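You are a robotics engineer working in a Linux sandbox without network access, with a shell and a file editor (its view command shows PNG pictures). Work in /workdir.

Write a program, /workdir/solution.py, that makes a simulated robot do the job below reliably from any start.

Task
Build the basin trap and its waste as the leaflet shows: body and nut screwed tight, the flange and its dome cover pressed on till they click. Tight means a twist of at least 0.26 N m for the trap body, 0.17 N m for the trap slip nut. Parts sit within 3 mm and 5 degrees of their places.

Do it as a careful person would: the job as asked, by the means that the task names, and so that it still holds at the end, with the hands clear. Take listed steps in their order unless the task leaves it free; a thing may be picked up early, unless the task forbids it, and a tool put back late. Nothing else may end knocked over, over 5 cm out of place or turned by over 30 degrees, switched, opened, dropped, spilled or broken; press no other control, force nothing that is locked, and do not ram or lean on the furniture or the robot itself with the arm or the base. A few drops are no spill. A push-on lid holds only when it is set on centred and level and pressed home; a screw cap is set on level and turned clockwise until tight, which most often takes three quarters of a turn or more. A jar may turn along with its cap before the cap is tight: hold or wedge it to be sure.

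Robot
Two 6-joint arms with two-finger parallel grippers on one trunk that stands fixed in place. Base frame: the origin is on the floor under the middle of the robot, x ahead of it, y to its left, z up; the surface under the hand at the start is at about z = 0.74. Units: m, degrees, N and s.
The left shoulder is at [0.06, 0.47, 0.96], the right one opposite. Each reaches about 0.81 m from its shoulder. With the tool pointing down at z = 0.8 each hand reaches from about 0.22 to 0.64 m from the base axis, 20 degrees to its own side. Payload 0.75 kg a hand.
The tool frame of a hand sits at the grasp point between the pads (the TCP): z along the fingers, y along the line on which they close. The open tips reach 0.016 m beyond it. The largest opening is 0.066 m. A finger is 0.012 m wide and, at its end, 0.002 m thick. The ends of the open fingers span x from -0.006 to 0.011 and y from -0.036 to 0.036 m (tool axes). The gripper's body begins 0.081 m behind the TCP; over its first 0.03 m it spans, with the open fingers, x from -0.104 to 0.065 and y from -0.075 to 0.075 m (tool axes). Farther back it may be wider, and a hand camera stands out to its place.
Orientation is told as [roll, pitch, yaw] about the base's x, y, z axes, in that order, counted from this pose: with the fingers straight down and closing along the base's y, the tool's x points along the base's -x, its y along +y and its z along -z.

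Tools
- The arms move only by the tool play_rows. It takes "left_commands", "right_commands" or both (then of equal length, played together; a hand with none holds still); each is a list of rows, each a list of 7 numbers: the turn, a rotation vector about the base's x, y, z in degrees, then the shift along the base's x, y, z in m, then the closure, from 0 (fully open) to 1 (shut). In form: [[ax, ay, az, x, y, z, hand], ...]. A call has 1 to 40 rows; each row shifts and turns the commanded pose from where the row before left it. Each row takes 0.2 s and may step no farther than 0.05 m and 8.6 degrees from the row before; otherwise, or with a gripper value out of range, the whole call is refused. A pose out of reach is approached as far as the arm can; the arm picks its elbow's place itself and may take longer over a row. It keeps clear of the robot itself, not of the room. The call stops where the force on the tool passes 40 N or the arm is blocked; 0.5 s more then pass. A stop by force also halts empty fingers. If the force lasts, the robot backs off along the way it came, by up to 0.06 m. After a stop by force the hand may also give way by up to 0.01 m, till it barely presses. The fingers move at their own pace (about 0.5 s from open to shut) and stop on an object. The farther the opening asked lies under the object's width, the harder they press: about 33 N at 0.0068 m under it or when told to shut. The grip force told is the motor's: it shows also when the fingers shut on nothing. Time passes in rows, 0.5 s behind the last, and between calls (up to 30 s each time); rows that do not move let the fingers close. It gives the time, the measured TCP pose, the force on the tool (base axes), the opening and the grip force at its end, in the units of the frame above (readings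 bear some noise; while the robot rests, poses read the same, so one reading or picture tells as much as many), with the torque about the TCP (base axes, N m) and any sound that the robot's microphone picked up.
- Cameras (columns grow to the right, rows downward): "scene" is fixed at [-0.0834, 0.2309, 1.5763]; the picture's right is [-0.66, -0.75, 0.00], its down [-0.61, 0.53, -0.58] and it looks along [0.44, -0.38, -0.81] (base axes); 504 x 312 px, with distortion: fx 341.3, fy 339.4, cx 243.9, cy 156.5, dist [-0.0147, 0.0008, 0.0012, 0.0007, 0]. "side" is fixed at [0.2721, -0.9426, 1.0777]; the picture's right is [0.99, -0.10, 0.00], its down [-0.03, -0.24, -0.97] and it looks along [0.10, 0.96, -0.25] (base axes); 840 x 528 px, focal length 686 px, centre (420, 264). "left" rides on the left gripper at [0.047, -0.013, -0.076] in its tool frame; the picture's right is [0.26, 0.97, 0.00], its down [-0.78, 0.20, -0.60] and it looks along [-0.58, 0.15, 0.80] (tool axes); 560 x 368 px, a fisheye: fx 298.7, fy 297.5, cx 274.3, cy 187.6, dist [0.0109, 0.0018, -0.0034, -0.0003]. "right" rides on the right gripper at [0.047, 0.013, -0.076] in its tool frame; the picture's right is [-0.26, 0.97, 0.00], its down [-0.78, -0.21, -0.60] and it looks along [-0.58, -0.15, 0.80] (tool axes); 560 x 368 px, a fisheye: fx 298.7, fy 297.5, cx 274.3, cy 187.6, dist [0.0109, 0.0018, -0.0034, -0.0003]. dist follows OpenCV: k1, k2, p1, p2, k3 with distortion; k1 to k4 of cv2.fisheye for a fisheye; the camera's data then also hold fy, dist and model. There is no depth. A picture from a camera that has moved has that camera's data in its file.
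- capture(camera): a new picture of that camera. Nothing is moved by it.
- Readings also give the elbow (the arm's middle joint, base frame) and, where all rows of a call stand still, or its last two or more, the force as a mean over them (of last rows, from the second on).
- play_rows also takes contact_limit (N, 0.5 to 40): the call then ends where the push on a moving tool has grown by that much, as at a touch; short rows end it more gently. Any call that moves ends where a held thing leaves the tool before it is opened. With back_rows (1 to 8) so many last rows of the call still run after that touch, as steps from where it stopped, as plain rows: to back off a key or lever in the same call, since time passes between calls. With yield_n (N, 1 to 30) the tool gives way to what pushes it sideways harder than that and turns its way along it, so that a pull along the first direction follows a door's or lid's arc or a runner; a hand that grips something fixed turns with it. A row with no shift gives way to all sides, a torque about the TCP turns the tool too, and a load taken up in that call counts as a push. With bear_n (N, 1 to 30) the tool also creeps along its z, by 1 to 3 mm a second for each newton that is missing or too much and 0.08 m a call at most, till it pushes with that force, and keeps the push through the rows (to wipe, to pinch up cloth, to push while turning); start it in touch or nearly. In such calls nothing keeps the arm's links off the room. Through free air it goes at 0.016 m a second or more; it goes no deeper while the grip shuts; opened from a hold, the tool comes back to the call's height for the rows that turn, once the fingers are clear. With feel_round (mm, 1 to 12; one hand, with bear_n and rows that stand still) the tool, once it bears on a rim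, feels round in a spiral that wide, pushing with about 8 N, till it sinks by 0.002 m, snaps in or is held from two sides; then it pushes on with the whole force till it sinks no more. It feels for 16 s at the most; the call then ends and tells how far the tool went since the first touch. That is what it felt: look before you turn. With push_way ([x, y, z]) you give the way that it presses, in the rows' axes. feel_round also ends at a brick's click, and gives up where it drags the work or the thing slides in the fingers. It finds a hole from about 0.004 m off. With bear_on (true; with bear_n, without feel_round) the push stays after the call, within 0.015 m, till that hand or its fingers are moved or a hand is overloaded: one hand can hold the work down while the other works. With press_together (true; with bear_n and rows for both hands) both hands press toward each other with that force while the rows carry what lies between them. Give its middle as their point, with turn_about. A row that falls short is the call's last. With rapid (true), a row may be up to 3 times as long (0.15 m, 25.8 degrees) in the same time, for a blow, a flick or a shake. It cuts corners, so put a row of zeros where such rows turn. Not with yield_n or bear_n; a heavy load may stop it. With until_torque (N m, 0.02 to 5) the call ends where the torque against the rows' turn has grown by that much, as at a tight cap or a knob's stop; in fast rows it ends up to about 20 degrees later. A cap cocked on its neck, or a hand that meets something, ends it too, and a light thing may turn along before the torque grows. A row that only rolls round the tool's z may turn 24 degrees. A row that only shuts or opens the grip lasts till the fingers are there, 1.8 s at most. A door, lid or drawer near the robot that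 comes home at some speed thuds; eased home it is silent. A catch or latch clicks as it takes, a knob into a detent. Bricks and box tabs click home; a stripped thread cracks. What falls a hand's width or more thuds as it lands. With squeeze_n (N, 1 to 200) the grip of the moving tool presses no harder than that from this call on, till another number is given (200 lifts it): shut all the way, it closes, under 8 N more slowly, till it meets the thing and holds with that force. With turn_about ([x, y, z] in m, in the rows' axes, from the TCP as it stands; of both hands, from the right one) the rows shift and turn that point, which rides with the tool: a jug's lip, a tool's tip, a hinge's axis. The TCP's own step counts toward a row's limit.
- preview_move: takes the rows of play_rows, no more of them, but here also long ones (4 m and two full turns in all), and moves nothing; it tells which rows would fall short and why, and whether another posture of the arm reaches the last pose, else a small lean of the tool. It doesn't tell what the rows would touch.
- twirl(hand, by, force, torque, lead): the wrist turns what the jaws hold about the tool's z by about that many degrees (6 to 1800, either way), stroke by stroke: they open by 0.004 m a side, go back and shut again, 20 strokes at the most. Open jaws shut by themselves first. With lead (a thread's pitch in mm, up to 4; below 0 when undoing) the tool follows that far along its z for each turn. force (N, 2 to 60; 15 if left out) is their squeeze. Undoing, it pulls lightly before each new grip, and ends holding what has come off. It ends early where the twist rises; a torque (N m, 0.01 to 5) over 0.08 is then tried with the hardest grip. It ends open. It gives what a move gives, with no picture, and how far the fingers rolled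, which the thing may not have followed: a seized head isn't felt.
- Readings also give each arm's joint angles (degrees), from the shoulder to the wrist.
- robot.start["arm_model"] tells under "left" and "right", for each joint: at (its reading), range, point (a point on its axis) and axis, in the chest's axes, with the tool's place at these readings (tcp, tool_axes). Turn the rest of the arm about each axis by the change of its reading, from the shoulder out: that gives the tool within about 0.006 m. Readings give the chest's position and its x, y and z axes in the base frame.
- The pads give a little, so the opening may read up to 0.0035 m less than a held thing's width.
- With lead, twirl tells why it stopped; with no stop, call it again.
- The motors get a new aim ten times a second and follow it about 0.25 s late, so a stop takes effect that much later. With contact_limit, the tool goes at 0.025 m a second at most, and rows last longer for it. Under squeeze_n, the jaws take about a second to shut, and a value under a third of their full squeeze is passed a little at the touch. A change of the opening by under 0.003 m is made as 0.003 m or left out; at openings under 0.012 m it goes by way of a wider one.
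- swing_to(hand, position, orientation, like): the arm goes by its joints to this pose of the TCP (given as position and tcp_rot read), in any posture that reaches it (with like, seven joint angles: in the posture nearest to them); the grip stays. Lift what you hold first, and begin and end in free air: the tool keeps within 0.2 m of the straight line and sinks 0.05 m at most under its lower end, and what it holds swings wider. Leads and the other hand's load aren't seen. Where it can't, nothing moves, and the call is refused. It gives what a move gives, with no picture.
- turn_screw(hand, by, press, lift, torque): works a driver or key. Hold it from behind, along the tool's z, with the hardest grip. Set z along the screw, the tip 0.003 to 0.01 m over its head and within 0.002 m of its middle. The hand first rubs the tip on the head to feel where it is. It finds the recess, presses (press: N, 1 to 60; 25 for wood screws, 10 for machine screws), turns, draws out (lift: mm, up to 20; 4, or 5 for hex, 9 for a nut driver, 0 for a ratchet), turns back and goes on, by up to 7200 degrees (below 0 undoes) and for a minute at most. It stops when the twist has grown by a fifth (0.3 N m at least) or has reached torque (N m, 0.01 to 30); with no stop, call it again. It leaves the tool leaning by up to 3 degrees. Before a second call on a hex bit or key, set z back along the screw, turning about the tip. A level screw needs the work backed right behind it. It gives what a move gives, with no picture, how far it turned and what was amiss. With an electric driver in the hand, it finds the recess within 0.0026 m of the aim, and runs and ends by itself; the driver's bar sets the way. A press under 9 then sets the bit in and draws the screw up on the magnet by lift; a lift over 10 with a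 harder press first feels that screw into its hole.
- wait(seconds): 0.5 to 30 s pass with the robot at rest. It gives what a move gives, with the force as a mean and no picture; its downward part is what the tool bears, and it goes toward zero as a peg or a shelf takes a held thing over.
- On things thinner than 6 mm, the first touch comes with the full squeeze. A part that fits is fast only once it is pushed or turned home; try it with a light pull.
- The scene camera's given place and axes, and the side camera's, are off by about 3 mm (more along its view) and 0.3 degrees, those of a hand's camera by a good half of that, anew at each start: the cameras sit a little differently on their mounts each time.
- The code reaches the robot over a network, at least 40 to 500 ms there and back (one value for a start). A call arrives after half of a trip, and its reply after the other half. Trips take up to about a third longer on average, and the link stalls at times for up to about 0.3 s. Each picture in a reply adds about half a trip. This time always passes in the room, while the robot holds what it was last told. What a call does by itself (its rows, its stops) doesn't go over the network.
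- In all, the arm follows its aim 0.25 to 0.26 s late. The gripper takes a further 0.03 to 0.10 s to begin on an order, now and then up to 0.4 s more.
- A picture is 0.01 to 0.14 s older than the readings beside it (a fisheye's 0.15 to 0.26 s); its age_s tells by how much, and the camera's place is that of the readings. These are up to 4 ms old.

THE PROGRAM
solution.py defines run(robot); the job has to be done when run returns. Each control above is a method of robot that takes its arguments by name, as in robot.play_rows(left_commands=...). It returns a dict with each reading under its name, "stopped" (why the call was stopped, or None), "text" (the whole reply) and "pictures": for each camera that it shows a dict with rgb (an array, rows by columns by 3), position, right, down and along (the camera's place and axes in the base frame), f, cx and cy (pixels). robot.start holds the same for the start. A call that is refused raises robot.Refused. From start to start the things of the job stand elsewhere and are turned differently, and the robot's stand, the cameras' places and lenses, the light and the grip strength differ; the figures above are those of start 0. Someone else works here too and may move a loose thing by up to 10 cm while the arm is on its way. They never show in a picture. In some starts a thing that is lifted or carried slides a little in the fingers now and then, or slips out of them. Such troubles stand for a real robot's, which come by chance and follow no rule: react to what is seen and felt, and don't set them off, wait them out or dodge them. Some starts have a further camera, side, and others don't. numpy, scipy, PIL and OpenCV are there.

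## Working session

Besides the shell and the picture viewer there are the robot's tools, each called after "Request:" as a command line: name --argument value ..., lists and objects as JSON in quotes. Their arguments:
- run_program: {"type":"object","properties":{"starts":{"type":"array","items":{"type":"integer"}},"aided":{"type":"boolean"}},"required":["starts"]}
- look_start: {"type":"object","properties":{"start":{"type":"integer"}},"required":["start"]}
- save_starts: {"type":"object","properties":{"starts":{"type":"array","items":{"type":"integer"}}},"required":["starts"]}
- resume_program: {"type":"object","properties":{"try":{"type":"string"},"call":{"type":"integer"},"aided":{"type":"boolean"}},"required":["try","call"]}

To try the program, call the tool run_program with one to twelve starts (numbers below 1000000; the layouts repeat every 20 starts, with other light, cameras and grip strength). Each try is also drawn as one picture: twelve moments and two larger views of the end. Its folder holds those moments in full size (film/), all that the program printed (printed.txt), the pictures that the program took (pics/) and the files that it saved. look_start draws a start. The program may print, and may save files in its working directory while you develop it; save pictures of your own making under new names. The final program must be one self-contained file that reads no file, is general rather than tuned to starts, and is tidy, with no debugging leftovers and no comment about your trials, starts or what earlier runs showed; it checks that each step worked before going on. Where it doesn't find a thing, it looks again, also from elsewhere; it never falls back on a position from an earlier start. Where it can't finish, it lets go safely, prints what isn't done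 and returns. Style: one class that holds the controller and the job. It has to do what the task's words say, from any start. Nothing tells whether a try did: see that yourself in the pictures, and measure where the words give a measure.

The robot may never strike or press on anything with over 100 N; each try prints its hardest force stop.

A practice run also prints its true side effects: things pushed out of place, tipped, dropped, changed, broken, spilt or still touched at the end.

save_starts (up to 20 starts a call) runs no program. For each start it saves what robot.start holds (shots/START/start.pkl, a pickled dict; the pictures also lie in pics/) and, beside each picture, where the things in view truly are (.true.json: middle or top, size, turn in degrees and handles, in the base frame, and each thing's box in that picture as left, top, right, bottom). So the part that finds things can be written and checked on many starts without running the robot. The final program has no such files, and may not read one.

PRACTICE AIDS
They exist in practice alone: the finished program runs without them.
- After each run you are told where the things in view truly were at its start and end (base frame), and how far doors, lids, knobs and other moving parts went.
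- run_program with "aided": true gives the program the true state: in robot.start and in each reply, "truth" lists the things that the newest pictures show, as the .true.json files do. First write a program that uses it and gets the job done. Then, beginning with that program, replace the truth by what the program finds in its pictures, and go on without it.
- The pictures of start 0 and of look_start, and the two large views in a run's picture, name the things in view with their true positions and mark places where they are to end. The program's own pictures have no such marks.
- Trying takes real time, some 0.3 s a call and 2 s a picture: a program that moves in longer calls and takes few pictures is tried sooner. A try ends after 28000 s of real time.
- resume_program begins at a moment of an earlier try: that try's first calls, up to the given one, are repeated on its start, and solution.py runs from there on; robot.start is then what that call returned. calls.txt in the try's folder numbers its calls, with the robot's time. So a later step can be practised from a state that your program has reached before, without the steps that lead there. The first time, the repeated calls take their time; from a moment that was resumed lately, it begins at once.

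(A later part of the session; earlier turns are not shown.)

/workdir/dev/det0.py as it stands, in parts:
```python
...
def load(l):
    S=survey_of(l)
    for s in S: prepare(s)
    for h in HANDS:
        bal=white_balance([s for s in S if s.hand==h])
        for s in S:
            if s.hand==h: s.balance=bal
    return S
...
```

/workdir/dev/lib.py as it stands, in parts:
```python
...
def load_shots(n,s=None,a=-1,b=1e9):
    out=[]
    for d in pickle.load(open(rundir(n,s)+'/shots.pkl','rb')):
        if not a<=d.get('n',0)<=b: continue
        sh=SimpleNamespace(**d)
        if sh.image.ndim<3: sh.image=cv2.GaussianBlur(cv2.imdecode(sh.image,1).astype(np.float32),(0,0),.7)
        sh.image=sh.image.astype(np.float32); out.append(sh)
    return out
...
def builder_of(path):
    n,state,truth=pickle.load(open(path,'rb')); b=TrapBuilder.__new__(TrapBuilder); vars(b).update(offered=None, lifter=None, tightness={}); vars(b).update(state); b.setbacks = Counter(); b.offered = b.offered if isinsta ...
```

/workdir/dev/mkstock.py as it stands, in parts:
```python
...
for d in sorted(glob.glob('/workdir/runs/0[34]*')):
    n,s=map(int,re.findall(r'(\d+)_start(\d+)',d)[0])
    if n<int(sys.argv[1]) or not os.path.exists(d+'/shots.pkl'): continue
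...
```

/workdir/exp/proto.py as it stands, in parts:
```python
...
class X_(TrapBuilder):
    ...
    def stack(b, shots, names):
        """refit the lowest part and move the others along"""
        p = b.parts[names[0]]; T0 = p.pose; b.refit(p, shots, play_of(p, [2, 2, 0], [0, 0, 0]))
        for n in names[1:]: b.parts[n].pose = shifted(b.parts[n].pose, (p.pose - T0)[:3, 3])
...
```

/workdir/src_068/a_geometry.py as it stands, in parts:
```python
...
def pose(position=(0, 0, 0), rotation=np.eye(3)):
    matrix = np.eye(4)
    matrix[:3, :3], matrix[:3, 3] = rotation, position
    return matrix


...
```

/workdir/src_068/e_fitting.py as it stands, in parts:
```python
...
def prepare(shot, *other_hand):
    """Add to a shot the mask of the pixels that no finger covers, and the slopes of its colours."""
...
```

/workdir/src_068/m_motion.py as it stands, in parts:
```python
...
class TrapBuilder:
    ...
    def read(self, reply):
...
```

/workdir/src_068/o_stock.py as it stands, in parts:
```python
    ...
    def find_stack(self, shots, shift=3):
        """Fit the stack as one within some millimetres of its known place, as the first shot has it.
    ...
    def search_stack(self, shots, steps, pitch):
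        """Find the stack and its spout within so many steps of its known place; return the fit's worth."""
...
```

```bash
cd /workdir && cat src/e_fitting.py && ls runs | tail -20 && ls runs/069_start246 | head -30 && cat dev/sub.py && cat exp/job.py
```

```text
# ------------------------------------------------------------------ fitting shapes to pictures

def prepare(shot, *other_hand):
    """Add to a shot the mask of the pixels that no finger covers, and the slopes of its colours."""
    fingers = finger_mask(shot, shot.tool, shot.gap)
    fingers |= (shot.image.max(-1) < 75) & (cv2.dilate(fingers, np.ones((17, 17))) > 0)
    if other_hand:
        fingers |= finger_mask(shot, *other_hand)
    shot.free = 1 - cv2.dilate(fingers, np.ones((7, 7)))
    shot.free[:2] = shot.free[-2:] = shot.free[:, :2] = shot.free[:, -2:] = 0
    shot.slopes = [cv2.Sobel(shot.image, -1, *order) * shot.free[..., None] / 8 for order in ((1, 0), (0, 1))]


def trace(part, shots, others, reach, spacing):
    """Edge strength across each visible edge point of a part, in half pixels up to the reach,
    and the pixels by which the point moves across for a nudge of the part."""
    strengths, motions = [np.zeros((0, 4 * reach + 1))], [np.zeros((0, 6))]
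    for shot in shots:
        eye = shot.camera[:3, 3]
        points, ways = edges_of(part, eye, spacing * np.linalg.norm(eye - part.pose[:3, 3]) / shot.lens.focus[0])
        shown = (sample(shot.free, project(shot, points[None]))[0] > 0) & ~hidden(points, eye, [part, *others])
        if shown.sum() < 8:
            continue
        points, ways = points[shown], ways[shown]
        pixels = project(shot, points)
        moved = (project(shot, points + 1e-4 * np.eye(3)[:, None]) - pixels) / 1e-4
        along = unit(np.einsum("nk,knp->np", ways, moved))
        across = along[:, ::-1] * [-1, 1]
        motion = np.sum(moved * across, -1).T
        motions.append(np.c_[motion, np.radians(np.cross(points - part.pose[:3, 3], motion))])
        probes = pixels[:, None] + np.arange(-reach, reach + 0.1, 0.5)[:, None] * across[:, None]
        by_x, by_y = (sample(slope, probes) for slope in shot.slopes)
        rise, stray = (np.linalg.norm(by_x * way[:, :1, None] + by_y * way[:, 1:, None], axis=-1)
                       for way in (across, along))
        strengths.append(np.maximum(rise - stray, 0))
    return np.vstack(strengths), np.vstack(motions)


def seek(part, shots, others, freedom, reach):
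    """Try nudges within the freedom (a matrix of ranges) and take the one that lies on most edges."""
    strength, motion = trace(part, shots, others, reach, 7)
    if len(strength) < 12:
        return -1.0
    worth = (strength / (strength + 8)).astype(np.float32)
    worth -= cv2.blur(worth, (21, 1))
    worth[:, [0, -1]] = 0
    rng, best = np.random.default_rng(0), np.zeros(freedom.shape[1])
    for scale, count in ((1, 900), (0.3, 300), (0.1, 200)):
        tries = best + scale * rng.uniform(-1, 1, (count, len(best))) * (np.arange(count) > 0)[:, None]
        at = np.clip(np.rint(2 * (reach + tries @ (motion @ freedom).T)), 0, 4 * reach).astype(int)
        scores = worth[np.arange(len(worth)), at].sum(1) / (len(worth) + 30) - 0.01 * np.mean(tries**2, 1)
        best = tries[scores.argmax()]
    part.pose = nudged(part.pose, freedom @ best)
    return scores.max()


def misses(part, shot, others, tolerance):
    """Pixels from a part's edges to the nearest seen ones, the weight of each, and its slopes."""
    strength, motion = trace(part, [shot], others, 4, 3)
    offsets = np.arange(-4, 4.1, 0.5)
    crest = (strength >= np.roll(strength, 1, 1)) & (strength >= np.roll(strength, -1, 1))
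    choice = np.argmax(crest * strength / (strength + 15) * np.exp(-(offsets / tolerance)**2 / 4), 1)
    at, rise = peak(np.where(abs(np.arange(len(offsets)) - choice[:, None]) <= 1, strength, 0))
    miss = at / 2 - 4
    return miss, 0.5 * rise**2 / (rise**2 + 100) / (1 + (miss / tolerance)**2)**2, motion


def polish(fits, shots, others, drift=0.0):
    """Draw the edges of some parts, given as (part, freedom), onto the nearest seen ones.
    The cameras after the first may be out of place by the drift."""
    parts = [part for part, _ in fits]
    starts, cameras = [part.pose for part in parts], [shot.camera for shot in shots]
    sizes = [freedom.shape[1] for _, freedom in fits] + [3] * len(shots)
    slots = np.split(np.arange(sum(sizes)), np.cumsum(sizes)[:-1])
    drifts, amount = drift * np.sign(np.arange(len(shots))), np.zeros(sum(sizes))
    for tolerance in (1.5, 1.0, 0.7, 0.6):
        normal, pull = 4 * np.eye(len(amount)), -4 * amount
        for ((part, freedom), own), (shot, spread, shared) in product(
                zip(fits, slots), zip(shots, drifts, slots[len(fits):])):
            miss, weight, motion = misses(part, shot, [*parts, *others], tolerance)
            slope = np.zeros((len(miss), len(amount)))
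            slope[:, own], slope[:, shared] = motion @ freedom, -spread * motion[:, :3]
            normal += slope.T * weight @ slope
            pull += slope.T * weight @ miss
        amount += np.linalg.solve(normal, pull)
        for (part, freedom), start, own in zip(fits, starts, slots):
            part.pose = nudged(start, freedom @ amount[own])
        for shot, camera, spread, shared in zip(shots, cameras, drifts, slots[len(fits):]):
            shot.camera = shifted(camera, spread * amount[shared])


def play_of(part, shifts, turns, axes=np.eye(3), centre=None):
    """Freedom to shift (mm) along some axes, and to turn about them through a centre."""
    lever = part.pose[:3, 3] - (middle_of(part) if centre is None else centre)
    columns = np.r_[np.c_[axes, np.radians(np.cross(axes.T, lever)).T], np.c_[0 * axes, axes]]
    ranges = np.r_[np.array(shifts) * MM, turns]
    return (columns * ranges)[:, ranges > 0]
062_start236
063_start236
064_start236
064_start242
064_start243
064_start245
064_start246
064_start247
064_start256
064_start272
066_start250
066_start251
066_start253
066_start254
066_start255
066_start257
066_start258
066_start259
068_start236
069_start246
calls.txt
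ck_04_body.pkl
ck_hold298.pkl
film
film.png
log.pkl
pics
printed.txt
shots.pkl
solution.py
def sub(f,*pairs):
    f='/workdir/'+f; s=open(f).read()
    for a,b in pairs:
        assert s.count(a)==1,(f,a,s.count(a)); s=s.replace(a,b)
    open(f,'w').write(s)
def cut(f,a,b,new):
    f='/workdir/'+f; s=open(f).read(); i=s.index(a); j=s.index(b,i) if b else len(s); open(f,'w').write(s[:i]+new+s[j:])
# traced full job
def fmt(v): return np.round(np.asarray(v) * 1e3, 1).tolist()
def where(p): return '%s at %s tilt %.1f' % (p.name, fmt(p.pose[:3, 3]), angle(p.pose[:3, 2], Z))
def truth_of(n):
    t = TRUTH.get(n)
    return ' | true mid %s tilt %s z %s' % (np.round(true_at(n) * 1e3).tolist(), t['tilt'], np.round((np.array(t['foot_top_z']) - .748) * 1e3).tolist()) if t and 'board' in TRUTH else ''
_is_seen = is_seen
def is_seen(part, shots, others):
    r = _is_seen(part, shots, others); is_seen.last = (round(float(agreement(part, shots, others)), 3), bool(r)); return r
class T_(TrapBuilder):
    tag = ''
    def say(s, *a): print('[%d %.0fs]' % (s.robot.n, s.reply['time']), *a)
    def mark(s):
        sync()
        for sh in SHOTS[-2:]:
            if s.robot.n - sh['n'] < 3: sh['drawn'] = {n: p.pose.copy() for n, p in s.parts.items()}
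    def snap(s, arm):
        sh = TrapBuilder.snap(s, arm); keep(sh, str(s.step), s.robot.png); sh.slim.update(n=s.robot.n, drawn={n: p.pose.copy() for n, p in s.parts.items()}); return sh
    def survey(s):
        r = TrapBuilder.survey(s); sync(); return r
    def take_stock(s, *a):
        TrapBuilder.take_stock(s, *a)
        for p in s.parts.values(): s.say('stock', where(p), truth_of(p.name))
        s.stock_call = s.robot.n
    def find_loose_parts(s, shots):
        s.quiet = True; r = TrapBuilder.find_loose_parts(s, shots); s.quiet = False; s.say('doubts', fmt(r), 'found', len(s.parts)); return r
    def build_in(s, name):
        s.tries = getattr(s, 'tries', 0) + 1; checkpoint(s, '%02d_%s' % (s.tries, name)); s.say('=== STEP', name); TrapBuilder.build_in(s, name)
    def choose_site(s):
        r = TrapBuilder.choose_site(s); s.say('site', fmt(r), 'reach', s.reaches(r[None]).ravel(), 'in way', [p.name for p in s.in_the_way(r)]); return r
    def plan(s, part, places, *a):
        t = time.process_time(); r = TrapBuilder.plan(s, part, places, *a)
        s.say('plan', part.name, len(places), 'places ->', r and (r.arm.name, 'slant %.0f' % angle(r.grasp[:3, 2], -Z), 'lean %.0f' % angle(r.tool[:3, 2], -Z), 'cost %.0f' % r.cost, r.near[0].round().tolist()), 'cpu %.1f' % (time.process_time() - t)); return r
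    def refit(s, part, shots, shift):
        T = part.pose; r = TrapBuilder.refit(s, part, shots, shift); s.mark()
        if not getattr(s, 'quiet', 0): s.say('refit', where(part), 'moved', fmt(step_between(T, part.pose)[:3]), is_seen.last, truth_of(part.name))
        return r
    def close_on(s, arm, part):
        try: TrapBuilder.close_on(s, arm, part)
        finally: s.say('closed gap', fmt(arm.gap))
    def check_hold(s, arm, shot):
        H = arm.hold; TrapBuilder.check_hold(s, arm, shot); s.mark(); d = step_between(H, arm.hold)
        s.say('hold', arm.held.name, 'change', fmt(d[:3]), d[3:].round(1), 'agree %.2f' % agreement(arm.held, [shot], []), 'gap', fmt(arm.gap))
    def bring(s, arm, *a):
        r = TrapBuilder.bring(s, arm, *a); s.say('brought to', fmt(r[:3, 3]), 'q', arm.q.round()); return r
    def find_stack(s, shots, *a):
        T = s.stack[0].pose; r = TrapBuilder.find_stack(s, shots, *a); s.mark(); s.stack_note = 'stack moved %s agree %.2f' % (fmt((s.stack[0].pose - T)[:2, 3]), r); return r
    def sight(s, arm):
        TrapBuilder.sight(s, arm); s.mark(); p = arm.held; b = s.parts[RECIPES[s.step].onto]
        s.say('sight: off axis', fmt(p.pose[:2, 3] - s.on_axis(p.pose[2, 3])[:2]), 'z', fmt(p.pose[2, 3]), 'tilt', np.degrees(p.pose[:2, 2]).round(1), 'base tilt', np.degrees(b.pose[:2, 2]).round(1), s.stack_note)
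    def settle(s, arm, goal, within=.0005, tries=5):
        n = s.robot.n; r = TrapBuilder.settle(s, arm, goal, within, tries)
        if within < .0008: s.say('  settled', fmt(step_between(goal, s.tool(arm))[:3]), 'in', s.robot.n - n)
        return r
    def lower(s, arm, goal, most, *a):
        n = s.robot.n; s.pushed = 0
        try: TrapBuilder.lower(s, arm, goal, most, *a)
        finally: s.say('  lowered: left', fmt(step_between(goal, s.tool(arm))[:3]), 'in', s.robot.n - n, 'push', s.pushed, 'F', s.reply[arm.name + '_ft_force'])
    def steer(s, arm, path, free=True, push=np.zeros(3)):
        s.pushed = -push[2]; q0 = arm.q; TrapBuilder.steer(s, arm, path, free, push)
        e = (s.tool(arm) - s.tool(arm, path[-1]))[:3, 3]
        if free and len(path) > 3: s.say('ARRIVE', arm.name, arm.held and arm.held.name, len(path), fmt(e), (arm.q - path[-1]).round(1).tolist(), 'rows', arm.rows, 'slack', arm.slack[:, 0].round(1).tolist(), arm.slack[1:3, 1].round(2).tolist(), 'q', arm.q.round().tolist())
        if hasattr(s, 'turning'): s.turning.append('%d:%.2f/%.1f/z%.1f' % (-push[2], s.reply[arm.name + '_torque'][2], abs(arm.aim[5] - arm.q[5]), s.tool(arm)[2, 3] * 1e3))
    def stroke(s, arm, part):
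        s.turning = []; q = arm.q[5]
        try: return TrapBuilder.stroke(s, arm, part)
        finally: s.say('stroke', arm.name, 'q5 %.0f..%.0f' % (q, arm.q[5]), ' '.join(s.turning)); del s.turning
    def take_hold(s, part):
        checkpoint(s, 'hold%d' % s.robot.n); r = TrapBuilder.take_hold(s, part); s.mark(); s.say('regrip', where(part), s.stack_note, truth_of(part.name)); return r
    def lift_stack(s, arm, h):
        TrapBuilder.lift_stack(s, arm, h); s.say('lifted', where(s.stack[0]), 'gap', fmt(arm.gap))
    def brace(s, arm):
        TrapBuilder.brace(s, arm); h = s.other(arm); s.say('braced', h.name, h.q.round(), 'lean %.0f' % angle(s.tool(h)[:3, 2], -Z), s.stack_note, truth_of('bowl'), 'F', s.reply[arm.name + '_ft_force'], s.reply[h.name + '_ft_force'])
    def twist(s, arm, n):
        r = TrapBuilder.twist(s, arm, n); s.twists.append('%.0f:%.2f/%.1f%s' % (arm.q[5], r, abs(arm.aim[5] - arm.q[5]), '*' * (n > 1))); return r
    def tighten(s, arm, part):
        s.twists = []
        try: return TrapBuilder.tighten(s, arm, part)
        finally: s.say('tighten', arm.name, len(s.twists), 'run %.2f' % np.median([float(t.split(':')[1].split('/')[0]) for t in s.twists] or [0]), ' '.join(s.twists[-24:]))
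    def inspect(s, arm, part):
        try: r = TrapBuilder.inspect(s, arm, part)
        finally: s.mark(); s.say('inspect', where(part), is_seen.last, s.stack_note, truth_of(part.name))
        s.say('  proud', fmt(r)); return r
    def view(s, arm, *w):
        r = TrapBuilder.view(s, arm, *w)
        if not r: s.say('no viewpoint', arm.name, fmt(w[0]))
        return r
    def search_stack(s, *a):
        r = TrapBuilder.search_stack(s, *a); s.say('search_stack %.2f' % r, where(s.stack[0]), truth_of('bowl')); return r
    def find_strayed_stack(s, *a):
        r = TrapBuilder.find_strayed_stack(s, *a); s.say('STRAYED', r and (where(r[0]), len(r[1]))); return r
    def has_caught(s, arm):
        r = TrapBuilder.has_caught(s, arm); s.say('CAUGHT?', r, truth_of('bowl')); return r
    def dip(s, arm, point, target, depth):
        n = s.robot.n; TrapBuilder.dip(s, arm, point, target, depth); s.say('  dipped in', s.robot.n - n, 'off', fmt(carry(s.tool(arm), point) - target), 'F', s.reply[arm.name + '_ft_force'])
    def route(s, arm, goal, detours=0, ample=-1.0):
        r = TrapBuilder.route(s, arm, goal, detours, ample)
        if ample > .02 and r is None: s.say('NOT AMPLE', arm.name, arm.held and arm.held.name, fmt(s.tool(arm)[:3, 3]), fmt(s.tool(arm, goal)[:3, 3]))
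        if detours: s.say('DETOUR', arm.name, r is not None, arm.q.round(), goal.round())
        return r
    def swing(s, arm, q):
        a = arm.q; TrapBuilder.swing(s, arm, q)
        if s.leaflet is not None and (np.abs(q - HOME).max() > 0 or np.abs(a - q).max() > 2 or np.abs(arm.q - q).max() > 2): s.say('swing', arm.name, a.round(), q.round(), 'off', (arm.q - q).round(1))
    def work(s):
        s.sbs = getattr(s, 'sbs', -1) + 1
        if s.sbs > MAX_SETBACKS: raise KeyboardInterrupt('too many setbacks')
        try:
            if s.resumed: s.resumed = False; return s.carry_on()
            s.from_work = 1; checkpoint(s, 'work%d' % s.sbs); s.from_work = 0; return TrapBuilder.work(s)
        except Exception as e:
            if not isinstance(e, Setback): print('ERROR', traceback.format_exc()[-1500:])
            s.say('SETBACK', e, [f.name for f in traceback.extract_tb(e.__traceback__) if f.name not in ('steer', 'play')][-7:]); raise
MAX_SETBACKS = 6
def experiment(robot):
    b = builder(robot, T_); b.sbs = -1; b.resumed = CHECKPOINT is not None and not getattr(b, 'from_work', 0); b.build(); b.say('finished', b.done)
    print(' ' * 2000); b.say('finished', len(b.done), 'setbacks', b.sbs)
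```

```bash
cd /workdir && cat src/p_handling.py src/m_motion.py
```

```text
    # -------------------------------------------------------------- taking and putting

    def grasp_cost(self, part, tool):
        """What speaks against a grasp: fingers that don't close level, or that close on the rails under the ring.
        After repeated setbacks chance has a say, so that another grasp gets tried."""
        cost = 25 * abs(tool[2, 1]) + self.chance.uniform(0, 10 * max(self.setbacks[self.step] - 1, 0))
        if part.name == "ring":
            cost += 5000 * max(0.004 - distance_to(hand_points(tool, part.how.width), self.fixtures).min(), 0)
        return cost

    def plan(self, part, places, most_slant, rise, wound=False):
        """The easiest way to take a part and bring it to one of some (cost, pose); None if there is none."""
        plans, name = [], part.name
        gap, but = opening_for(part), [part] * (name in WALL)
        for arm, slant, side in product(self.arms, range(-most_slant, most_slant + 1, 10),
                                        (-1, 1) if name in WALL else (0,)):
            tools = [off_floor(part.pose @ grasp(part, around, slant, side)) for around in range(0, 360, 15)]
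            take = self.easiest(arm, [(self.grasp_cost(part, tool), tool) for tool in tools if tool[2, 2] < -0.2],
                                gap, 0.02, but)
            if take:
                take.grasp = inverse(part.pose) @ take.tool
                put = self.easiest(arm, [(cost, off_floor(place @ take.grasp)) for cost, place in places],
                                   gap, rise, [part, *self.stack * (name in WALL)], wound)
                if put:
                    take.stretched = min(q[2] for q in put.near) < JOINT_LOW[2] + 12
                    plans.append((take.cost + put.cost + abs(slant) * (0.6 if name in WALL else 0.2), take))
        return min(plans, key=lambda plan: plan[0])[1] if plans else None

    def pick(self, part, take):
        """Take a part as planned and lift it. Tell whether that was done: the plan may not suit
        the part as it is seen from near."""
        arm, how = take.arm, part.how
        hovers = [self.joints(arm, backed(take.tool, distance), take.near[0]) for distance in (0.06, 0.045)]
        self.travel(arm, next(q for q in [*hovers, take.near[1]] if q is not None))
        self.set_grip(arm, FULL_GAP)
        shot = self.look(arm)
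        if not self.refit(part, [shot], 7):
            raise Setback("the %s is not where it was" % part.name)
        q = self.joints(arm, part.pose @ take.grasp)
        if q is None or self.margins(arm, q, opening_for(part), [part] * (part.name in WALL)).min() < -2 * MM:
            return False
        stands_out = part.height - how.grip if take.grasp[2, 2] < 0 else how.grip
        tips_clear = min(stands_out + how.depth + 6 * MM + 0.02 * np.hypot(*take.grasp[:2, 2]), 0.03)
        if self.room(hand_points(backed(part.pose @ take.grasp, tips_clear), FULL_GAP), part).min() < 5 * MM:
            tips_clear = 0.03
        self.settle(arm, backed(part.pose @ take.grasp, tips_clear), MM, 2)
        if not self.refit(part, [self.look(arm), shot][:1 + (part.pose[2, 2] < 0.999)], 3):
            raise Setback("the %s has been moved" % part.name)
        self.set_grip(arm, opening_for(part))
        self.settle(arm, part.pose @ take.grasp, *((0.55 * MM, 9) if part.name in WALL else (0.7 * MM, 4)))
        self.close_on(arm, part)
        arm.held, arm.hold, arm.source = part, inverse(self.tool(arm)) @ part.pose, self.tool(arm)
        arm.hold[1, 3] += (inverse(take.grasp) - arm.hold)[1] @ [0, 0, how.grip, 1]
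        lift = self.way_up(arm, arm.q, 0.025) or [take.near[2]]
        arm.over_source = lift[-1]
        self.steer(arm, lift)
        self.check_hold(arm, self.look(arm))
        return True

    def close_on(self, arm, part):
        self.set_grip(arm, 0, part.how.squeeze)
        self.play(arm, [arm.aim] * 3)
        if not grips(arm, part):
            raise Setback("the fingers did not close on the %s as they should" % part.name)

    def let_go(self, arm, gap, distance=0.03):
        """Open the fingers where they are, and draw them back."""
        self.ease(arm)
        arm.held = None
        self.set_grip(arm, gap)
        self.draw_back(arm, distance)

    def draw_back(self, arm, distance):
        self.steer(arm, self.way_up(arm, arm.q, 0, distance) or self.way_up(arm, arm.q, 0, distance / 2) or [arm.q])

    def bring(self, arm, places, rise, wound=False):
        """Take the held part to that far over the easiest of some (cost, pose); return that pose."""
        part = arm.held
        put = self.easiest(arm, [(cost, off_floor(place @ inverse(arm.hold))) for cost, place in places],
                           opening_for(part), rise, self.stack * (part.name in WALL), wound)
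        if put is None:
            raise Setback("the %s cannot be brought to its place as it is held" % part.name)
        self.travel(arm, put.near[2])
        return put.tool @ arm.hold

    def tool_for(self, arm, foot, axis=Z):
        """The tool's pose that puts the held part's foot at a point, with its axis along a way."""
        rotation = (self.tool(arm) @ arm.hold)[:3, :3]
        return pose(foot, turn_onto(rotation[:, 2], axis) @ rotation) @ inverse(arm.hold)

    def set_down(self, arm, places):
        """Put the held part on the board, in the easiest of some (cost, pose)."""
        part, place = arm.held, self.bring(arm, places, 0.02)
        self.check_hold(arm, self.look(arm))
        goal = self.tool_for(arm, place[:3, 3], place[:3, 2])
        self.settle(arm, shifted(goal, Z * 0.006), MM, 2)
        self.lower(arm, shifted(goal, -Z * 1.5 * MM), 3)
        self.let_go(arm, opening_for(part))
        self.set_grip(arm, FULL_GAP)
        if not self.refit(part, [self.look(arm)], 4):
            raise Setback("the %s did not stay where it was put" % part.name)

    def board_spots(self, margin):
        spots = FIELD[::3, ::3, 0].reshape(-1, 3) * [1, 1, 0]
        return spots[beyond_board(spots) < -margin]

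    def reaches(self, spots):
        """How far spots lie from each shoulder, as seen from above."""
        return np.array([np.linalg.norm((spots - self.shoulder(arm))[:, :2], axis=1) for arm in self.arms])

    def off_platform(self, spots):
        return off_platform(carry(inverse(base_pose(HANDS[0], self.arms[0].errors)), spots))

    def free_spots(self, part, radius, suits=lambda spot: True):
        """For each hand a few empty spots of the board, away from the site and within easy reach, as (cost, spot)."""
        spots, chosen = self.board_spots(min(radius, 0.03) + 0.008), []
        others = self.parts_but(part) + self.fixtures
        room = np.min([distance_to(spots + Z * height, others) for height in (0.003, 0.03)], 0) - radius
        crowding = 500 * np.maximum(0.04 - room, 0) + 500 * np.maximum(0.07 - self.off_platform(spots), 0)
        crowding[(room < 0.01) | (np.linalg.norm(spots - self.site, axis=1) < radius + 0.085)] = np.inf
        for reach in self.reaches(spots):
            costs, own = crowding + 300 * np.maximum(reach - 0.47, 0), []
            while len(own) < 4 and costs.min() < 80:
                cost, spot = costs.min(), spots[costs.argmin()]
                costs[np.linalg.norm(spots - spot, axis=1) < 0.05] = np.inf
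                own += [(cost, spot)] if suits(spot) else []
            chosen += own
        return chosen

    def upright_places(self, part, *suits):
        radius = np.linalg.norm(part.skin[:, :2], axis=1).max()
        spots = self.free_spots(part, min(radius, 0.04), *suits)
        return [(cost, place) for cost, spot in spots for place in all_round(spot)
                if self.room(carry(shifted(place, Z * 0.01), part.skin), part).min() > 0.007]

    def lying_places(self, part):
        """Places for a part to lie with its top toward a shoulder, best ones from where it can be stood up."""
        rotation, rolls, places, upright = part.pose[:3, :3], [0], [], self.upright_places(part)
        if abs(rotation[2, 2]) > 0.5:
            rotation, rolls = turn(X * LYING.get(part.name, 90)), range(0, 360, 30 if len(part.pieces) == 1 else 360)
        for (cost, spot), swing in product(self.free_spots(part, min(part.height / 2, 0.055)), range(-90, 91, 30)):
            homeward = min((self.shoulder(arm) - spot for arm in self.arms), key=np.linalg.norm)
            yaw = bearing(homeward) - bearing(rotation[:, 2]) + swing
            place = shifted(rested(part, turn(Z * yaw) @ rotation), spot)
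            if self.room(carry(shifted(place, Z * 0.01), part.skin), part).min() > 0.005:
                laid = new_part(part.name, place, part.pieces)
                cost += abs(swing) / 3 + 100 * (self.plan(laid, upright, 120, 0.02) is None)
                places += [(cost, place @ pose(rotation=turn(Z * roll))) for roll in rolls]
        return places

    def restage(self, part, suits=lambda spot: True):
        """Stand a part upright on a free spot, best on one that suits what is to come. If no hand can,
        lay it so that one can next time. Tell whether a way was found."""
        self.park_both()
        usual, upturned = part.how, part.pose[2, 2] < -0.7
        holds = [(usual, 120)] * (not upturned) + [(how, 160) for how in LOW_GRIPS.get(part.name, [usual])]
        wishes = (lambda part: self.upright_places(part, suits), self.upright_places, self.lying_places)
        for (part.how, most_slant), places_for in product(holds, wishes):
            places = places_for(part)
            take = self.plan(part, places, most_slant, 0.02)
            if take:
                if self.pick(part, take):
                    self.set_down(take.arm, places)
                break
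        part.how = usual
        return take is not None

    def make_room(self, part):
        """Move away one of the loose parts that crowd a part; tell whether a way was found."""
        skin = carry(part.pose, part.skin)
        crowd = [(distance_to(skin, [other]).min(), other.name) for other in self.parts_but(part, *self.stack)
                 if other.height > 0.01]
        return any(self.restage(self.parts[name], lambda spot: distance_to(spot[None], [part])[0] > 0.1)
                   for distance, name in sorted(crowd) if distance < 0.06)

    def fetch(self, part, places, rise, wound=False):
        """Take a part so that it can go to one of some places; return the arm. Move it first if need be,
        or if the arm would have no length to spare for the part's turning in the fingers."""
        def suits(spot):
            stood = new_part(part.name, pose(spot), part.pieces)
            take = self.plan(stood, places, stood.how.slant, rise, wound)
            return take and not take.stretched

        for attempt in range(6):
            self.park_both()
            take = self.plan(part, places, part.how.slant, rise, wound)
            if take and take.stretched and attempt < 2 and self.restage(part, suits):
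                continue
            if take:
                if self.pick(part, take):
                    return take.arm
            elif not (self.restage(part, suits) or self.make_room(part)):
                break
        raise Setback("found no way to take the %s" % part.name)


# ------------------------------------------------------------------ the controller

HOME = np.array([10.0, -15, 90, 0, 90, 0])
# Where the right hand goes to look over the table: x, y and z in the robot's frame, lean and roll.
SURVEY = [(0.25, -0.04, 0.95, -15, -50), (0.24, -0.24, 1.01, 20, -70), (0.23, -0.40, 0.98, 10, 60),
          (0.34, -0.37, 0.97, 10, 70), (0.38, -0.41, 0.96, 30, 100), (0.47, -0.36, 1.02, 30, 160)]
# The spots of the table that it then looks at, each from a bearing against that of its arm.
OVERVIEW = [(-0.09, -0.1, 0), (0.07, -0.1, 20), (0.08, -0.3, -40), (-0.03, -0.33, 50), (-0.1, -0.3, -70),
            (-0.15, -0.18, -45)]
FIXTURES = [("nest", 0.025, 0), ("stub", 0.095, -0.135), ("peg", 0.09, 0.15), ("long rails", -0.075, 0.13),
            ("short rails", -0.01, 0.225), ("short rails", -0.09, 0.225)]


class Setback(Exception):
    """A step did not go as planned."""


class TrapBuilder:
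    """Drives both arms, keeps track of the parts and puts them together."""

    def __init__(self, robot):
        self.robot = robot
        self.arms = [SimpleNamespace(name=hand, held=None, grip=0.0, rows=0) for hand in HANDS]
        self.fixtures = [new_part(name, pose([x, y, 0])) for name, x, y in FIXTURES]
        self.parts, self.known, self.stack, self.done = {}, {}, [], []
        self.offered, self.clicked, self.tightness, self.setbacks = set(), set(), {}, Counter()
        self.leaflet = self.site = self.step = self.lifter = None
        self.unknown_height = 0.0
        self.chance = np.random.default_rng(0)
        self.read(robot.start)
        for arm in self.arms:
            arm.aim = arm.q
            arm.errors, arm.knowledge = -0.748 * np.eye(18)[8], np.diag(ERROR_SPREAD**-2.0)
            arm.slack = np.array([[0, -1.2, -0.4, 0, 0.1, 0], [0.13, 1.05, 0.45, 0.12, 0.25, 0.15]]).T
            arm.doubt = np.eye(2) * (0.3 * arm.slack[:, 1, None, None])**2
            start = robot.start["pictures"][arm.name]
            camera = pose(start["position"], np.column_stack([start[key] for key in ("right", "down", "along")]))
            arm.mount = inverse(forward(arm.name, arm.q)) @ camera

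    # -------------------------------------------------------------- readings and rows

    def listen(self, reply):
        if "heard: snap" in reply["text"] and self.step in CLICKING:
            self.clicked.add(self.step)
        return reply

    def read(self, reply):
        self.reply = self.listen(reply)
        for arm in self.arms:
            axes = Rotation.from_euler("xyz", reply[arm.name + "_tcp_rot"], degrees=True).as_matrix()
            arm.q = sharpened(arm.name, np.delete(reply[arm.name + "_joint angles"], 2),
                              pose(reply[arm.name + "_position"], axes @ FINGERS_DOWN))
            arm.gap = reply[arm.name + "_finger_gap"]
            if arm.held:
                arm.held.pose = self.tool(arm) @ arm.hold

    def tool(self, arm, q=None):
        """Where the tool truly is, or would be at other readings."""
        return true_tool(arm.name, arm.errors, arm.q if q is None else q)

    def joints(self, arm, tool, near=None):
        """The readings at which the tool truly has this pose; None if there are none."""
        q = backward(arm.name, inverse(base_pose(arm.name, arm.errors)) @ tool, arm.q if near is None else near)
        return q - arm.errors[:6] if q is not None and allowed(q - arm.errors[:6]) else None

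    def play(self, arm, aims, **options):
        """Send the motors through these joint angles, in rows of allowed length."""
        rows = []
        for aim in aims:
            step = step_between(forward(arm.name, arm.aim), forward(arm.name, aim))
            count = int(max(np.linalg.norm(step[:3]) / 0.045, np.linalg.norm(step[3:]) / 8.4)) + 1
            rows += [[*(np.roll(step, 3) / count).tolist(), float(arm.grip)]] * count
            arm.aim = aim
        arm.rows += len(rows)
        for first in range(0, len(rows), 40):
            self.read(self.robot.play_rows(**{arm.name + "_commands": rows[first:first + 40]}, **options))
            if self.reply["stopped"] or "out of reach" in self.reply["text"]:
                for each in self.arms:
                    if each is arm or each.name + " hand" in str(self.reply["stopped"]):
                        each.aim, each.rows = each.q, np.inf
                raise Setback("the arm was stopped: " + str(self.reply["stopped"] or "out of reach"))

    def swing(self, arm, q):
        """Go by the joints to q. This also makes the motors' aim known exactly."""
        arm.aim, arm.rows = q + arm.slack[:, 0] * leverage(arm.name, q), 0
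        tool = forward(arm.name, arm.aim)
        angles = Rotation.from_matrix(tool[:3, :3] @ FINGERS_DOWN).as_euler("xyz", degrees=True)
        self.read(self.robot.swing_to(hand=arm.name, position=tool[:3, 3].tolist(), orientation=angles.tolist(),
                                      like=np.insert(arm.aim, 2, 0).tolist()))

    def steer(self, arm, path, free=True, push=np.zeros(3)):
        """Lead the joints along a path, aiming ahead by what sag and friction hold back.
        At its corners and its end they get time to catch up."""
        start = arm.q
        steps = np.diff([start, *path], axis=0)
        ways, corners = np.clip(steps / 0.03, -1, 1), (np.abs(np.diff(steps[:, :3], axis=0)) > 1.5).any(1)
        levers, drag = [leverage(arm.name, q) for q in (start, *path)], arm.slack[:, 1]
        rests = [start, *path] + arm.slack[:, 0] * levers + strain_for(arm.name, start, push)
        aims = rests + drag * np.vstack([ways[0], ways])
        self.play(arm, [*np.repeat(aims, [1, *(1 + 2 * corners), 3], axis=0), rests[-1]])
        arm.doubt[:, 0, 0] += (drag * np.abs(path[-1] - start)[1:].max() / 50)**2 + (drag / 40)**2
        for joint in np.flatnonzero(free & (np.abs(ways[-1]) == 1) & (levers[-1] > 0.45)):
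            blend, doubt = np.array([levers[-1][joint], ways[-1, joint]]), arm.doubt[joint]
            short = np.clip(path[-1][joint] - arm.q[joint], -0.7, 0.7)
            doubt[0, 0] += max(abs(short) - 0.5, 0)**2
            gain = doubt @ blend / (blend @ doubt @ blend + 0.13**2)
            arm.slack[joint] += gain * short
            doubt -= np.outer(gain, blend @ doubt)

    def between(self, arm, start, end, pace=1.0):
        """Joint angles from start to end, a row apart."""
        travel = np.abs(end - start) @ np.linalg.norm(jacobian(arm.name, start)[:3], axis=0)
        count = int(max(travel / 0.05, np.linalg.norm(end - start) / 8) / pace) + 1
        return list(np.linspace(start, end, count + 1)[1:])

    def line(self, arm, start, goal, stride=0.02):
        """Joint angles that take the tool in a straight line to a pose; None if it can't."""
        tool, path = self.tool(arm, start), [start]
        step = step_between(tool, goal)
        count = int(max(np.linalg.norm(step[:3]) / stride, np.linalg.norm(step[3:]) / 8)) + 1
        for share in np.linspace(0, 1, count + 1)[1:]:
            path.append(self.joints(arm, nudged(tool, share * step), path[-1]))
            if path[-1] is None or np.abs(path[-1] - path[-2]).max() > 30 or path[-1][4] * path[-2][4] < 0:
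                return None
        return path[1:]

    def go(self, arm, goal, stride=0.01, **options):
        """Take the tool in a straight line to a pose."""
        path = self.line(arm, arm.q, goal, stride)
        if path is None:
            raise Setback("the %s hand cannot go straight on" % arm.name)
        self.steer(arm, path, **options)

    def settle(self, arm, goal, within=0.5 * MM, tries=5):
        """Correct the tool's pose till it is that close to the goal or, after so many tries, nearly so;
        return how close it has come."""
        for leeway in [1] * tries + [2, 2.5, 3, np.inf]:
            miss = np.linalg.norm(step_between(self.tool(arm), goal) * [1, 1, 0.5, MM, MM, MM])
            if miss < within * leeway:
                break
            self.go(arm, goal, 5 * MM)
        return miss

    def dip(self, arm, point, target, depth):
        """Take a point of the tool down through a target, and on by a depth. Every joint that moves
        lands a little off, so the wrist is trimmed first, and then the shoulder moves alone."""
        for tries_left in range(10, -1, -1):
            at, slope = slopes(lambda q: carry(self.tool(arm, q), point), arm.q, [0.01] * 6)
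            change = np.zeros(6)
            change[[1, 3, 4]] = np.linalg.lstsq(slope[:, [1, 3, 4]], target - at, rcond=0.05)[0]
            off = abs(change) * np.linalg.norm(slope, axis=0) * [0, 0, 0, 1, 1, 0] > (0.4 - 0.02 * tries_left) * MM
            if not off.any() or not tries_left:
                break
            self.steer(arm, [arm.q + change * off])
        dip = np.eye(6)[1] * (target[2] - depth - at[2]) / slope[2, 1]
        self.steer(arm, [arm.q + dip / 2, arm.q + dip], free=False)

    def lower(self, arm, goal, most, until=lambda: False):
        """Go down to a pose, pushing harder (N) where it does not give, up to the most."""
        push, stride, left = 0, 3 * MM, self.tool(arm)[2, 3] - goal[2, 3]
        while left > 0.6 * MM and push <= most and not until():
            try:
                self.go(arm, shifted(goal, Z * max(left - stride, 0)), 1.5 * MM, free=False, push=-Z * push)
            except Setback:
                if "force" in str(self.reply["stopped"]):
                    return
                raise
            before, left = left, self.tool(arm)[2, 3] - goal[2, 3]
            if before - left < 0.35 * min(stride, before):
                push, stride = push + 3, 3 * MM
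            elif not push:
                stride = min(stride + 2 * MM, 7 * MM, max(left / 2, 3 * MM))

    def ease(self, arm):
        """Stop pushing, and stay in place."""
        self.play(arm, [arm.q + arm.slack[:, 0] * leverage(arm.name, arm.q)] * 2)

    def set_grip(self, arm, gap, squeeze=200):
        arm.grip = float(np.clip(1 - gap / FULL_GAP, 0, 1))
        self.play(arm, [arm.aim], squeeze_n=squeeze)

    # -------------------------------------------------------------- looking

    def snap(self, arm):
        picture = self.listen(self.robot.capture(camera=arm.name))["pictures"][arm.name]
        lens = SimpleNamespace(focus=np.array([picture["f"], picture["fy"]]), dist=picture["dist"],
                               centre=np.array([picture["cx"], picture["cy"]]))
        shot = SimpleNamespace(hand=arm.name, q=arm.q, gap=arm.gap, lens=lens, tool=self.tool(arm),
                               camera=true_camera(arm, arm.errors, arm.q),
                               image=cv2.GaussianBlur(picture["rgb"].astype(np.float32), (0, 0), 0.7))
        shot.outline = board_outline(shot)
        return shot

    def look(self, arm):
        """A shot from where the hand is. What it shows of the board keeps the arm calibrated."""
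        shot, other = self.snap(arm), self.other(arm)
        calibrate(arm, [shot], [2, 1, 0.5, 0.5])
        shot.tool, shot.camera, shot.balance = self.tool(arm), true_camera(arm, arm.errors, arm.q), arm.balance
        close = np.linalg.norm(self.tool(other)[:3, 3] - shot.camera[:3, 3]) < 0.35
        prepare(shot, *[self.tool(other), other.gap] * int(close))
        if arm.held:
            arm.held.pose = shot.tool @ arm.hold
        return shot

    def survey(self):
        """Photograph the table from all round with each hand, and calibrate its arm from that."""
        shots = []
        for arm in self.arms:
            self.swing(arm, HOME)
        for arm in self.arms:
            side, own = MIRROR[arm.name], []
            for x, y, height, lean, roll in SURVEY:
                place = np.array([x, side * y, height - 0.748])
                heading = bearing(place - SHOULDER[arm.name])
                goal = self.joints(arm, pose(place, tool_axes(heading, lean, side * roll)))
                self.steer(arm, self.between(arm, arm.q, goal))
                own.append(self.snap(arm))
            self.steer(arm, self.between(arm, arm.q, HOME))
            shots.append(own)
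        middle = board_middle(sum(shots, []))
        for arm, own in zip(self.arms, shots):
            arm.errors[6:9] -= middle
            calibrate(arm, own, [30, 20, 12, 8, 5, 3, 2, 1.2, 0.8, 0.5, 0.5])
            arm.balance = white_balance(own)
            for shot in own:
                shot.balance = arm.balance
                prepare(shot)
        return sum(shots, [])
```

```bash
cd /workdir && cat runs/069_start246/printed.txt | cut -c1-260 | grep -v ARRIVE | tail -40; cat > /tmp/t1.py <<'E'
exec(open('/workdir/dev/lib.py').read())
b=builder_of('/workdir/runs/069_start246/ck_hold298.pkl')
shots=load_shots(69,246,302,302); print(len(shots))
for s in shots:
    if not hasattr(s,'free'): prepare(s)
import copy
st0=[p.pose.copy() for p in b.stack]
print([ (p.name,p.pose[:3,3]*1e3) for p in b.stack])
for shift in (2,3,4,5,6):
    for p,T in zip(b.stack,st0): p.pose=T.copy()
    t=time.time(); r=b.find_stack(shots,shift); print(shift,round(r,3),b.stack[0].pose[:3,3]*1e3, time.time()-t)
for p,T in zip(b.stack,st0): p.pose=T.copy()
t=time.time(); r=b.search_stack(shots,1,0.004); print('search',round(r,3),b.stack[0].pose[:3,3]*1e3, time.time()-t)
E
OMP_NUM_THREADS=1 python /tmp/t1.py
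```

```text
checkpoint hold298 call 298
[307 692s]   settled [-0.8, 0.4, -0.1] in 5
[309 695s] closed gap 39.8
[309 695s] regrip body at [-110.2, 74.5, 49.3] tilt 1.0 stack moved [1.3, 0.6] agree 0.07  | true mid [-99.0, 72.0, 88.0] tilt 1 z [46.0, 129.0]
Traceback (most recent call last):
  File "solution.py", line 2228, in run
    try: experiment(robot)
         ~~~~~~~~~~^^^^^^^
  File "solution.py", line 2492, in experiment
    b = builder(robot, U_); b.sbs = -1; b.resumed = True; b.build()
                                                          ~~~~~~~^^
  File "solution.py", line 2152, in build
    return self.work()
           ~~~~~~~~~^^
  File "solution.py", line 2472, in work
    if s.resumed: s.resumed = False; return s.carry_on()
                                            ~~~~~~~~~~^^
  File "solution.py", line 2142, in carry_on
    self.build_in(self.step)
    ~~~~~~~~~~~~~^^^^^^^^^^^
  File "solution.py", line 2392, in build_in
    s.tries = getattr(s, 'tries', 0) + 1; checkpoint(s, '%02d_%s' % (s.tries, name)); s.say('=== STEP', name); TrapBuilder.build_in(s, name)
                                                                                                               ~~~~~~~~~~~~~~~~~~~~^^^^^^^^^
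  File "solution.py", line 2085, in build_in
    return self.screw(part, arm)
           ~~~~~~~~~~^^^^^^^^^^^
  File "solution.py", line 2056, in screw
    arm = arm or self.take_hold(part)
                 ~~~~~~~~~~~~~~^^^^^^
  File "solution.py", line 2490, in take_hold
    T_.take_hold(s, part); raise KeyboardInterrupt('enough')
                           ^^^^^^^^^^^^^^^^^^^^^^^^^^^^^^^^^
KeyboardInterrupt: enough

                                                                                                                                                                                                                                                                    
pt('enough')
                           ^^^^^^^^^^^^^^^^^^^^^^^^^^^^^^^^^
KeyboardInterrupt: enough

cpu 6.0 MB 233 calls 114 pictures 22
1
[('bowl', array([-111.7 ,   74.04,    0.  ])), ('seal', array([-112.26,   73.7 ,   36.  ])), ('body', array([-111.9 ,   73.69,   47.94]))]
2 0.074 [-110.36   74.62    0.  ] 0.057395219802856445
3 0.15 [-114.7    76.47    0.  ] 0.05597043037414551
4 0.154 [-114.67   76.6     0.  ] 0.05467104911804199
5 0.151 [-114.68   76.56    0.  ] 0.056046247482299805
6 0.148 [-114.63   77.01    0.  ] 0.05630683898925781
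search 0.152 [-114.68   76.52    0.  ] 0.21697044372558594
```

```bash
cd /workdir && ls runs/*/ck_hold* | wc -l; cat > /tmp/t2.py <<'E'
exec(open('/workdir/dev/lib.py').read())
import re,os
for d in sorted(glob.glob('/workdir/runs/06[0-9]_start*'))+sorted(glob.glob('/workdir/runs/059_start*')):
    cks=sorted(glob.glob(d+'/ck_hold*.pkl'),key=lambda f:int(re.search(r'hold(\d+)',f).group(1)))
    if not cks or not os.path.exists(d+'/shots.pkl'): continue
    run,st=re.search(r'(\d+)_start(\d+)',d).groups()
    raw=pickle.load(open(d+'/shots.pkl','rb'))
    ns=[x.get('n',0) for x in raw]
    for f in cks:
        n=int(re.search(r'hold(\d+)',f).group(1))
        later=[m for m in ns if m>n]
        if not later or min(later)>n+16: continue
        m=min(later)
        x=dict(raw[ns.index(m)]); sh=SimpleNamespace(**x)
        if sh.image.ndim<3: sh.image=cv2.GaussianBlur(cv2.imdecode(sh.image,1).astype(np.float32),(0,0),.7)
        sh.image=sh.image.astype(np.float32)
        if not hasattr(sh,'free'): prepare(sh)
        b=builder_of(f); st0=[p.pose.copy() for p in b.stack]; out=[]
        for shift in (2,4,6):
            for p,T in zip(b.stack,st0): p.pose=T.copy()
            r=b.find_stack([sh],shift); out.append((r,(b.stack[0].pose[:2,3]-st0[0][:2,3])*1e3))
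        flag='***' if max(np.linalg.norm(out[0][1]-o[1]) for o in out)>0.7 else ''
        print(run,st,n,b.step,' | '.join('%.2f %s'%(r,v.round(1)) for r,v in out),flag,flush=True)
E
OMP_NUM_THREADS=1 python /tmp/t2.py
```

```text
252
064 236 283 body 0.15 [-1.4 -2.2] | 0.15 [-1.4 -2.2] | 0.15 [-1.4 -2.2] 
064 236 303 body 0.14 [-0.  -0.1] | 0.14 [ 0.  -0.1] | 0.14 [-0.  -0.1] 
064 236 320 body 0.15 [-1.2  0.3] | 0.15 [-1.2  0.3] | 0.13 [-1.1  0.2] 
064 236 631 nut 0.12 [-0.3 -0.3] | 0.12 [-0.3 -0.3] | 0.12 [-0.3 -0.3] 
064 236 652 nut 0.14 [-0.5 -0.7] | 0.14 [-0.5 -0.7] | 0.14 [-0.5 -0.7] 
064 236 672 nut 0.13 [-0.4 -0.1] | 0.13 [-0.4 -0.1] | 0.13 [-0.4 -0.2] 
064 236 692 nut 0.12 [-0.8 -0.4] | 0.12 [-0.8 -0.4] | 0.12 [-0.8 -0.4] 
064 242 302 body 0.08 [-0.5 -2.6] | 0.17 [-3.5 -0.4] | 0.17 [-3.5 -0.4] ***
064 242 322 body 0.15 [-0.1 -0.1] | 0.15 [-0.1 -0.1] | 0.15 [-0.  -0.1] 
064 242 341 body 0.19 [0.6 0.8] | 0.19 [0.6 0.7] | 0.19 [0.5 0.8] 
064 242 660 nut 0.17 [0.1 0. ] | 0.17 [0.1 0. ] | 0.18 [-0.1  0.2] 
064 242 681 nut 0.18 [0.5 2.2] | 0.18 [0.6 2.1] | 0.18 [0.6 2.1] 
064 242 701 nut 0.18 [ 0.3 -0.9] | 0.18 [ 0.3 -0.9] | 0.18 [ 0.3 -1. ] 
064 242 722 nut 0.16 [-0.9  0.4] | 0.16 [-0.9  0.4] | 0.16 [-0.9  0.4] 
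064 243 255 body 0.21 [-0.8 -1.1] | 0.21 [-0.8 -1.1] | 0.21 [-0.8 -1.1] 
064 243 278 body 0.23 [ 1.2 -0.4] | 0.23 [ 1.2 -0.4] | 0.23 [ 1.2 -0.4] 
064 243 299 body 0.19 [0.8 1. ] | 0.19 [0.8 1. ] | 0.18 [0.8 0.9] 
064 243 739 nut 0.17 [-0.5  0.5] | 0.18 [-0.6  0.4] | 0.17 [-0.6  0.3] 
064 243 763 nut 0.19 [-0.2  1.4] | 0.19 [-0.3  1.4] | 0.19 [-0.2  1.4] 
064 243 783 nut 0.18 [-1.1  0.5] | 0.18 [-1.1  0.5] | 0.18 [-1.2  0.5] 
064 243 802 nut 0.17 [-0.4  0.6] | 0.16 [-0.4  0.7] | 0.16 [-0.4  0.7] 
064 243 822 nut 0.12 [-0.3  0.5] | 0.12 [-0.1  0.5] | 0.12 [-0.1  0.5] 
064 245 320 body 0.17 [-0.1  0.2] | 0.17 [-0.1  0.2] | 0.17 [-0.1  0.2] 
064 245 341 body 0.19 [ 0.8 -0.3] | 0.20 [ 0.7 -0.3] | 0.20 [ 0.7 -0.2] 
064 245 360 body 0.21 [0.4 1.6] | 0.21 [0.4 1.6] | 0.21 [0.4 1.6] 
064 245 680 nut 0.18 [-0.3  1. ] | 0.17 [-0.3  1.1] | 0.17 [-0.4  1. ] 
064 245 700 nut 0.17 [-0.2  1.4] | 0.17 [-0.2  1.4] | 0.17 [-0.2  1.4] 
064 245 720 nut 0.18 [-0.8  3.1] | 0.17 [-0.8  3. ] | 0.16 [-0.7  3.1] 
064 245 740 nut 0.17 [0.2 0.6] | 0.16 [0.1 0.6] | 0.16 [0.1 0.6] 
064 246 353 body 0.18 [1.  0.1] | 0.18 [1.1 0.1] | 0.18 [1.  0.1] 
064 246 373 body 0.19 [-0.5  2.1] | 0.19 [-0.5  2.1] | 0.16 [-0.4  2. ] 
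064 246 393 body 0.18 [-2.   2.8] | 0.18 [-2.1  2.8] | 0.16 [-2.2  2.8] 
064 246 722 nut 0.14 [-0.3  0.8] | 0.14 [-0.4  0.8] | 0.15 [-0.3  0.9] 
064 246 743 nut 0.14 [0.3 0.2] | 0.14 [0.3 0.2] | 0.14 [0.3 0.3] 
064 246 761 nut 0.09 [2.2 1.9] | 0.09 [2.2 1.9] | 0.09 [2.1 1.8] 
064 246 782 nut 0.08 [-0.5 -0.1] | 0.09 [-0.5 -0.1] | 0.09 [-0.5 -0.1] 
064 247 288 body 0.19 [-0.6 -1.6] | 0.18 [-0.6 -1.6] | 0.19 [-0.5 -1.6] 
064 247 309 body 0.18 [ 0.  -1.4] | 0.18 [ 0.  -1.4] | 0.18 [ 0.  -1.3] 
064 247 329 body 0.18 [ 1.7 -0.4] | 0.18 [ 1.6 -0.4] | 0.18 [ 1.7 -0.4] 
064 247 402 body 0.13 [-0.  -0.6] | 0.13 [-0.  -0.5] | 0.13 [-0.1 -0.6] 
064 247 724 nut 0.15 [-0.1 -0.8] | 0.15 [-0.1 -0.8] | 0.15 [-0.1 -0.8] 
064 247 747 nut 0.14 [ 0.  -0.6] | 0.14 [ 0.  -0.6] | 0.14 [ 0.  -0.6] 
064 247 765 nut 0.16 [-0.7 -1.4] | 0.16 [-0.8 -1.2] | 0.16 [-0.7 -1.3] 
064 247 785 nut 0.15 [ 0.3 -0.6] | 0.15 [ 0.4 -0.6] | 0.15 [ 0.3 -0.6] 
064 256 321 body 0.18 [-0.7 -0.2] | 0.18 [-0.8 -0.2] | 0.18 [-0.8 -0.2] 
064 256 342 body 0.14 [0.  0.7] | 0.15 [0.  0.8] | 0.14 [0.  0.7] 
064 256 362 body 0.19 [-2.  -0.8] | 0.19 [-2.  -0.8] | 0.19 [-2.  -0.8] 
064 256 714 nut 0.16 [-0.   0.8] | 0.16 [0.  0.8] | 0.16 [-0.   0.8] 
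064 256 734 nut 0.15 [-0.6  0.1] | 0.16 [-0.7  0.1] | 0.15 [-0.6  0.1] 
064 256 753 nut 0.16 [-1.1 -0. ] | 0.16 [-1.2  0.1] | 0.15 [-1.1  0. ] 
064 256 773 nut 0.14 [-0.2  0.1] | 0.14 [-0.3  0.3] | 0.14 [-0.2  0.3] 
064 272 320 body 0.14 [-0.5 -1.2] | 0.14 [-0.5 -1.2] | 0.14 [-0.5 -1.2] 
064 272 338 body 0.15 [-0.6  0. ] | 0.15 [-0.6 -0. ] | 0.16 [-0.6  0. ] 
064 272 359 body 0.14 [-0.5 -0.6] | 0.15 [-0.5 -0.6] | 0.14 [-0.5 -0.6] 
064 272 730 nut 0.15 [0.2 0.5] | 0.15 [0.2 0.5] | 0.15 [0.2 0.4] 
064 272 752 nut 0.14 [ 0.7 -1.1] | 0.13 [ 0.8 -1. ] | 0.11 [ 0.9 -0.8] 
064 272 772 nut 0.12 [ 0.4 -0.7] | 0.14 [ 0.3 -1.1] | 0.12 [ 0.3 -0.7] 
064 272 792 nut 0.14 [-0.7 -1.3] | 0.14 [-0.7 -1.3] | 0.14 [-0.7 -1.3] 
069 246 298 body 0.07 [1.3 0.6] | 0.15 [-3.   2.6] | 0.15 [-2.9  3. ] ***
```

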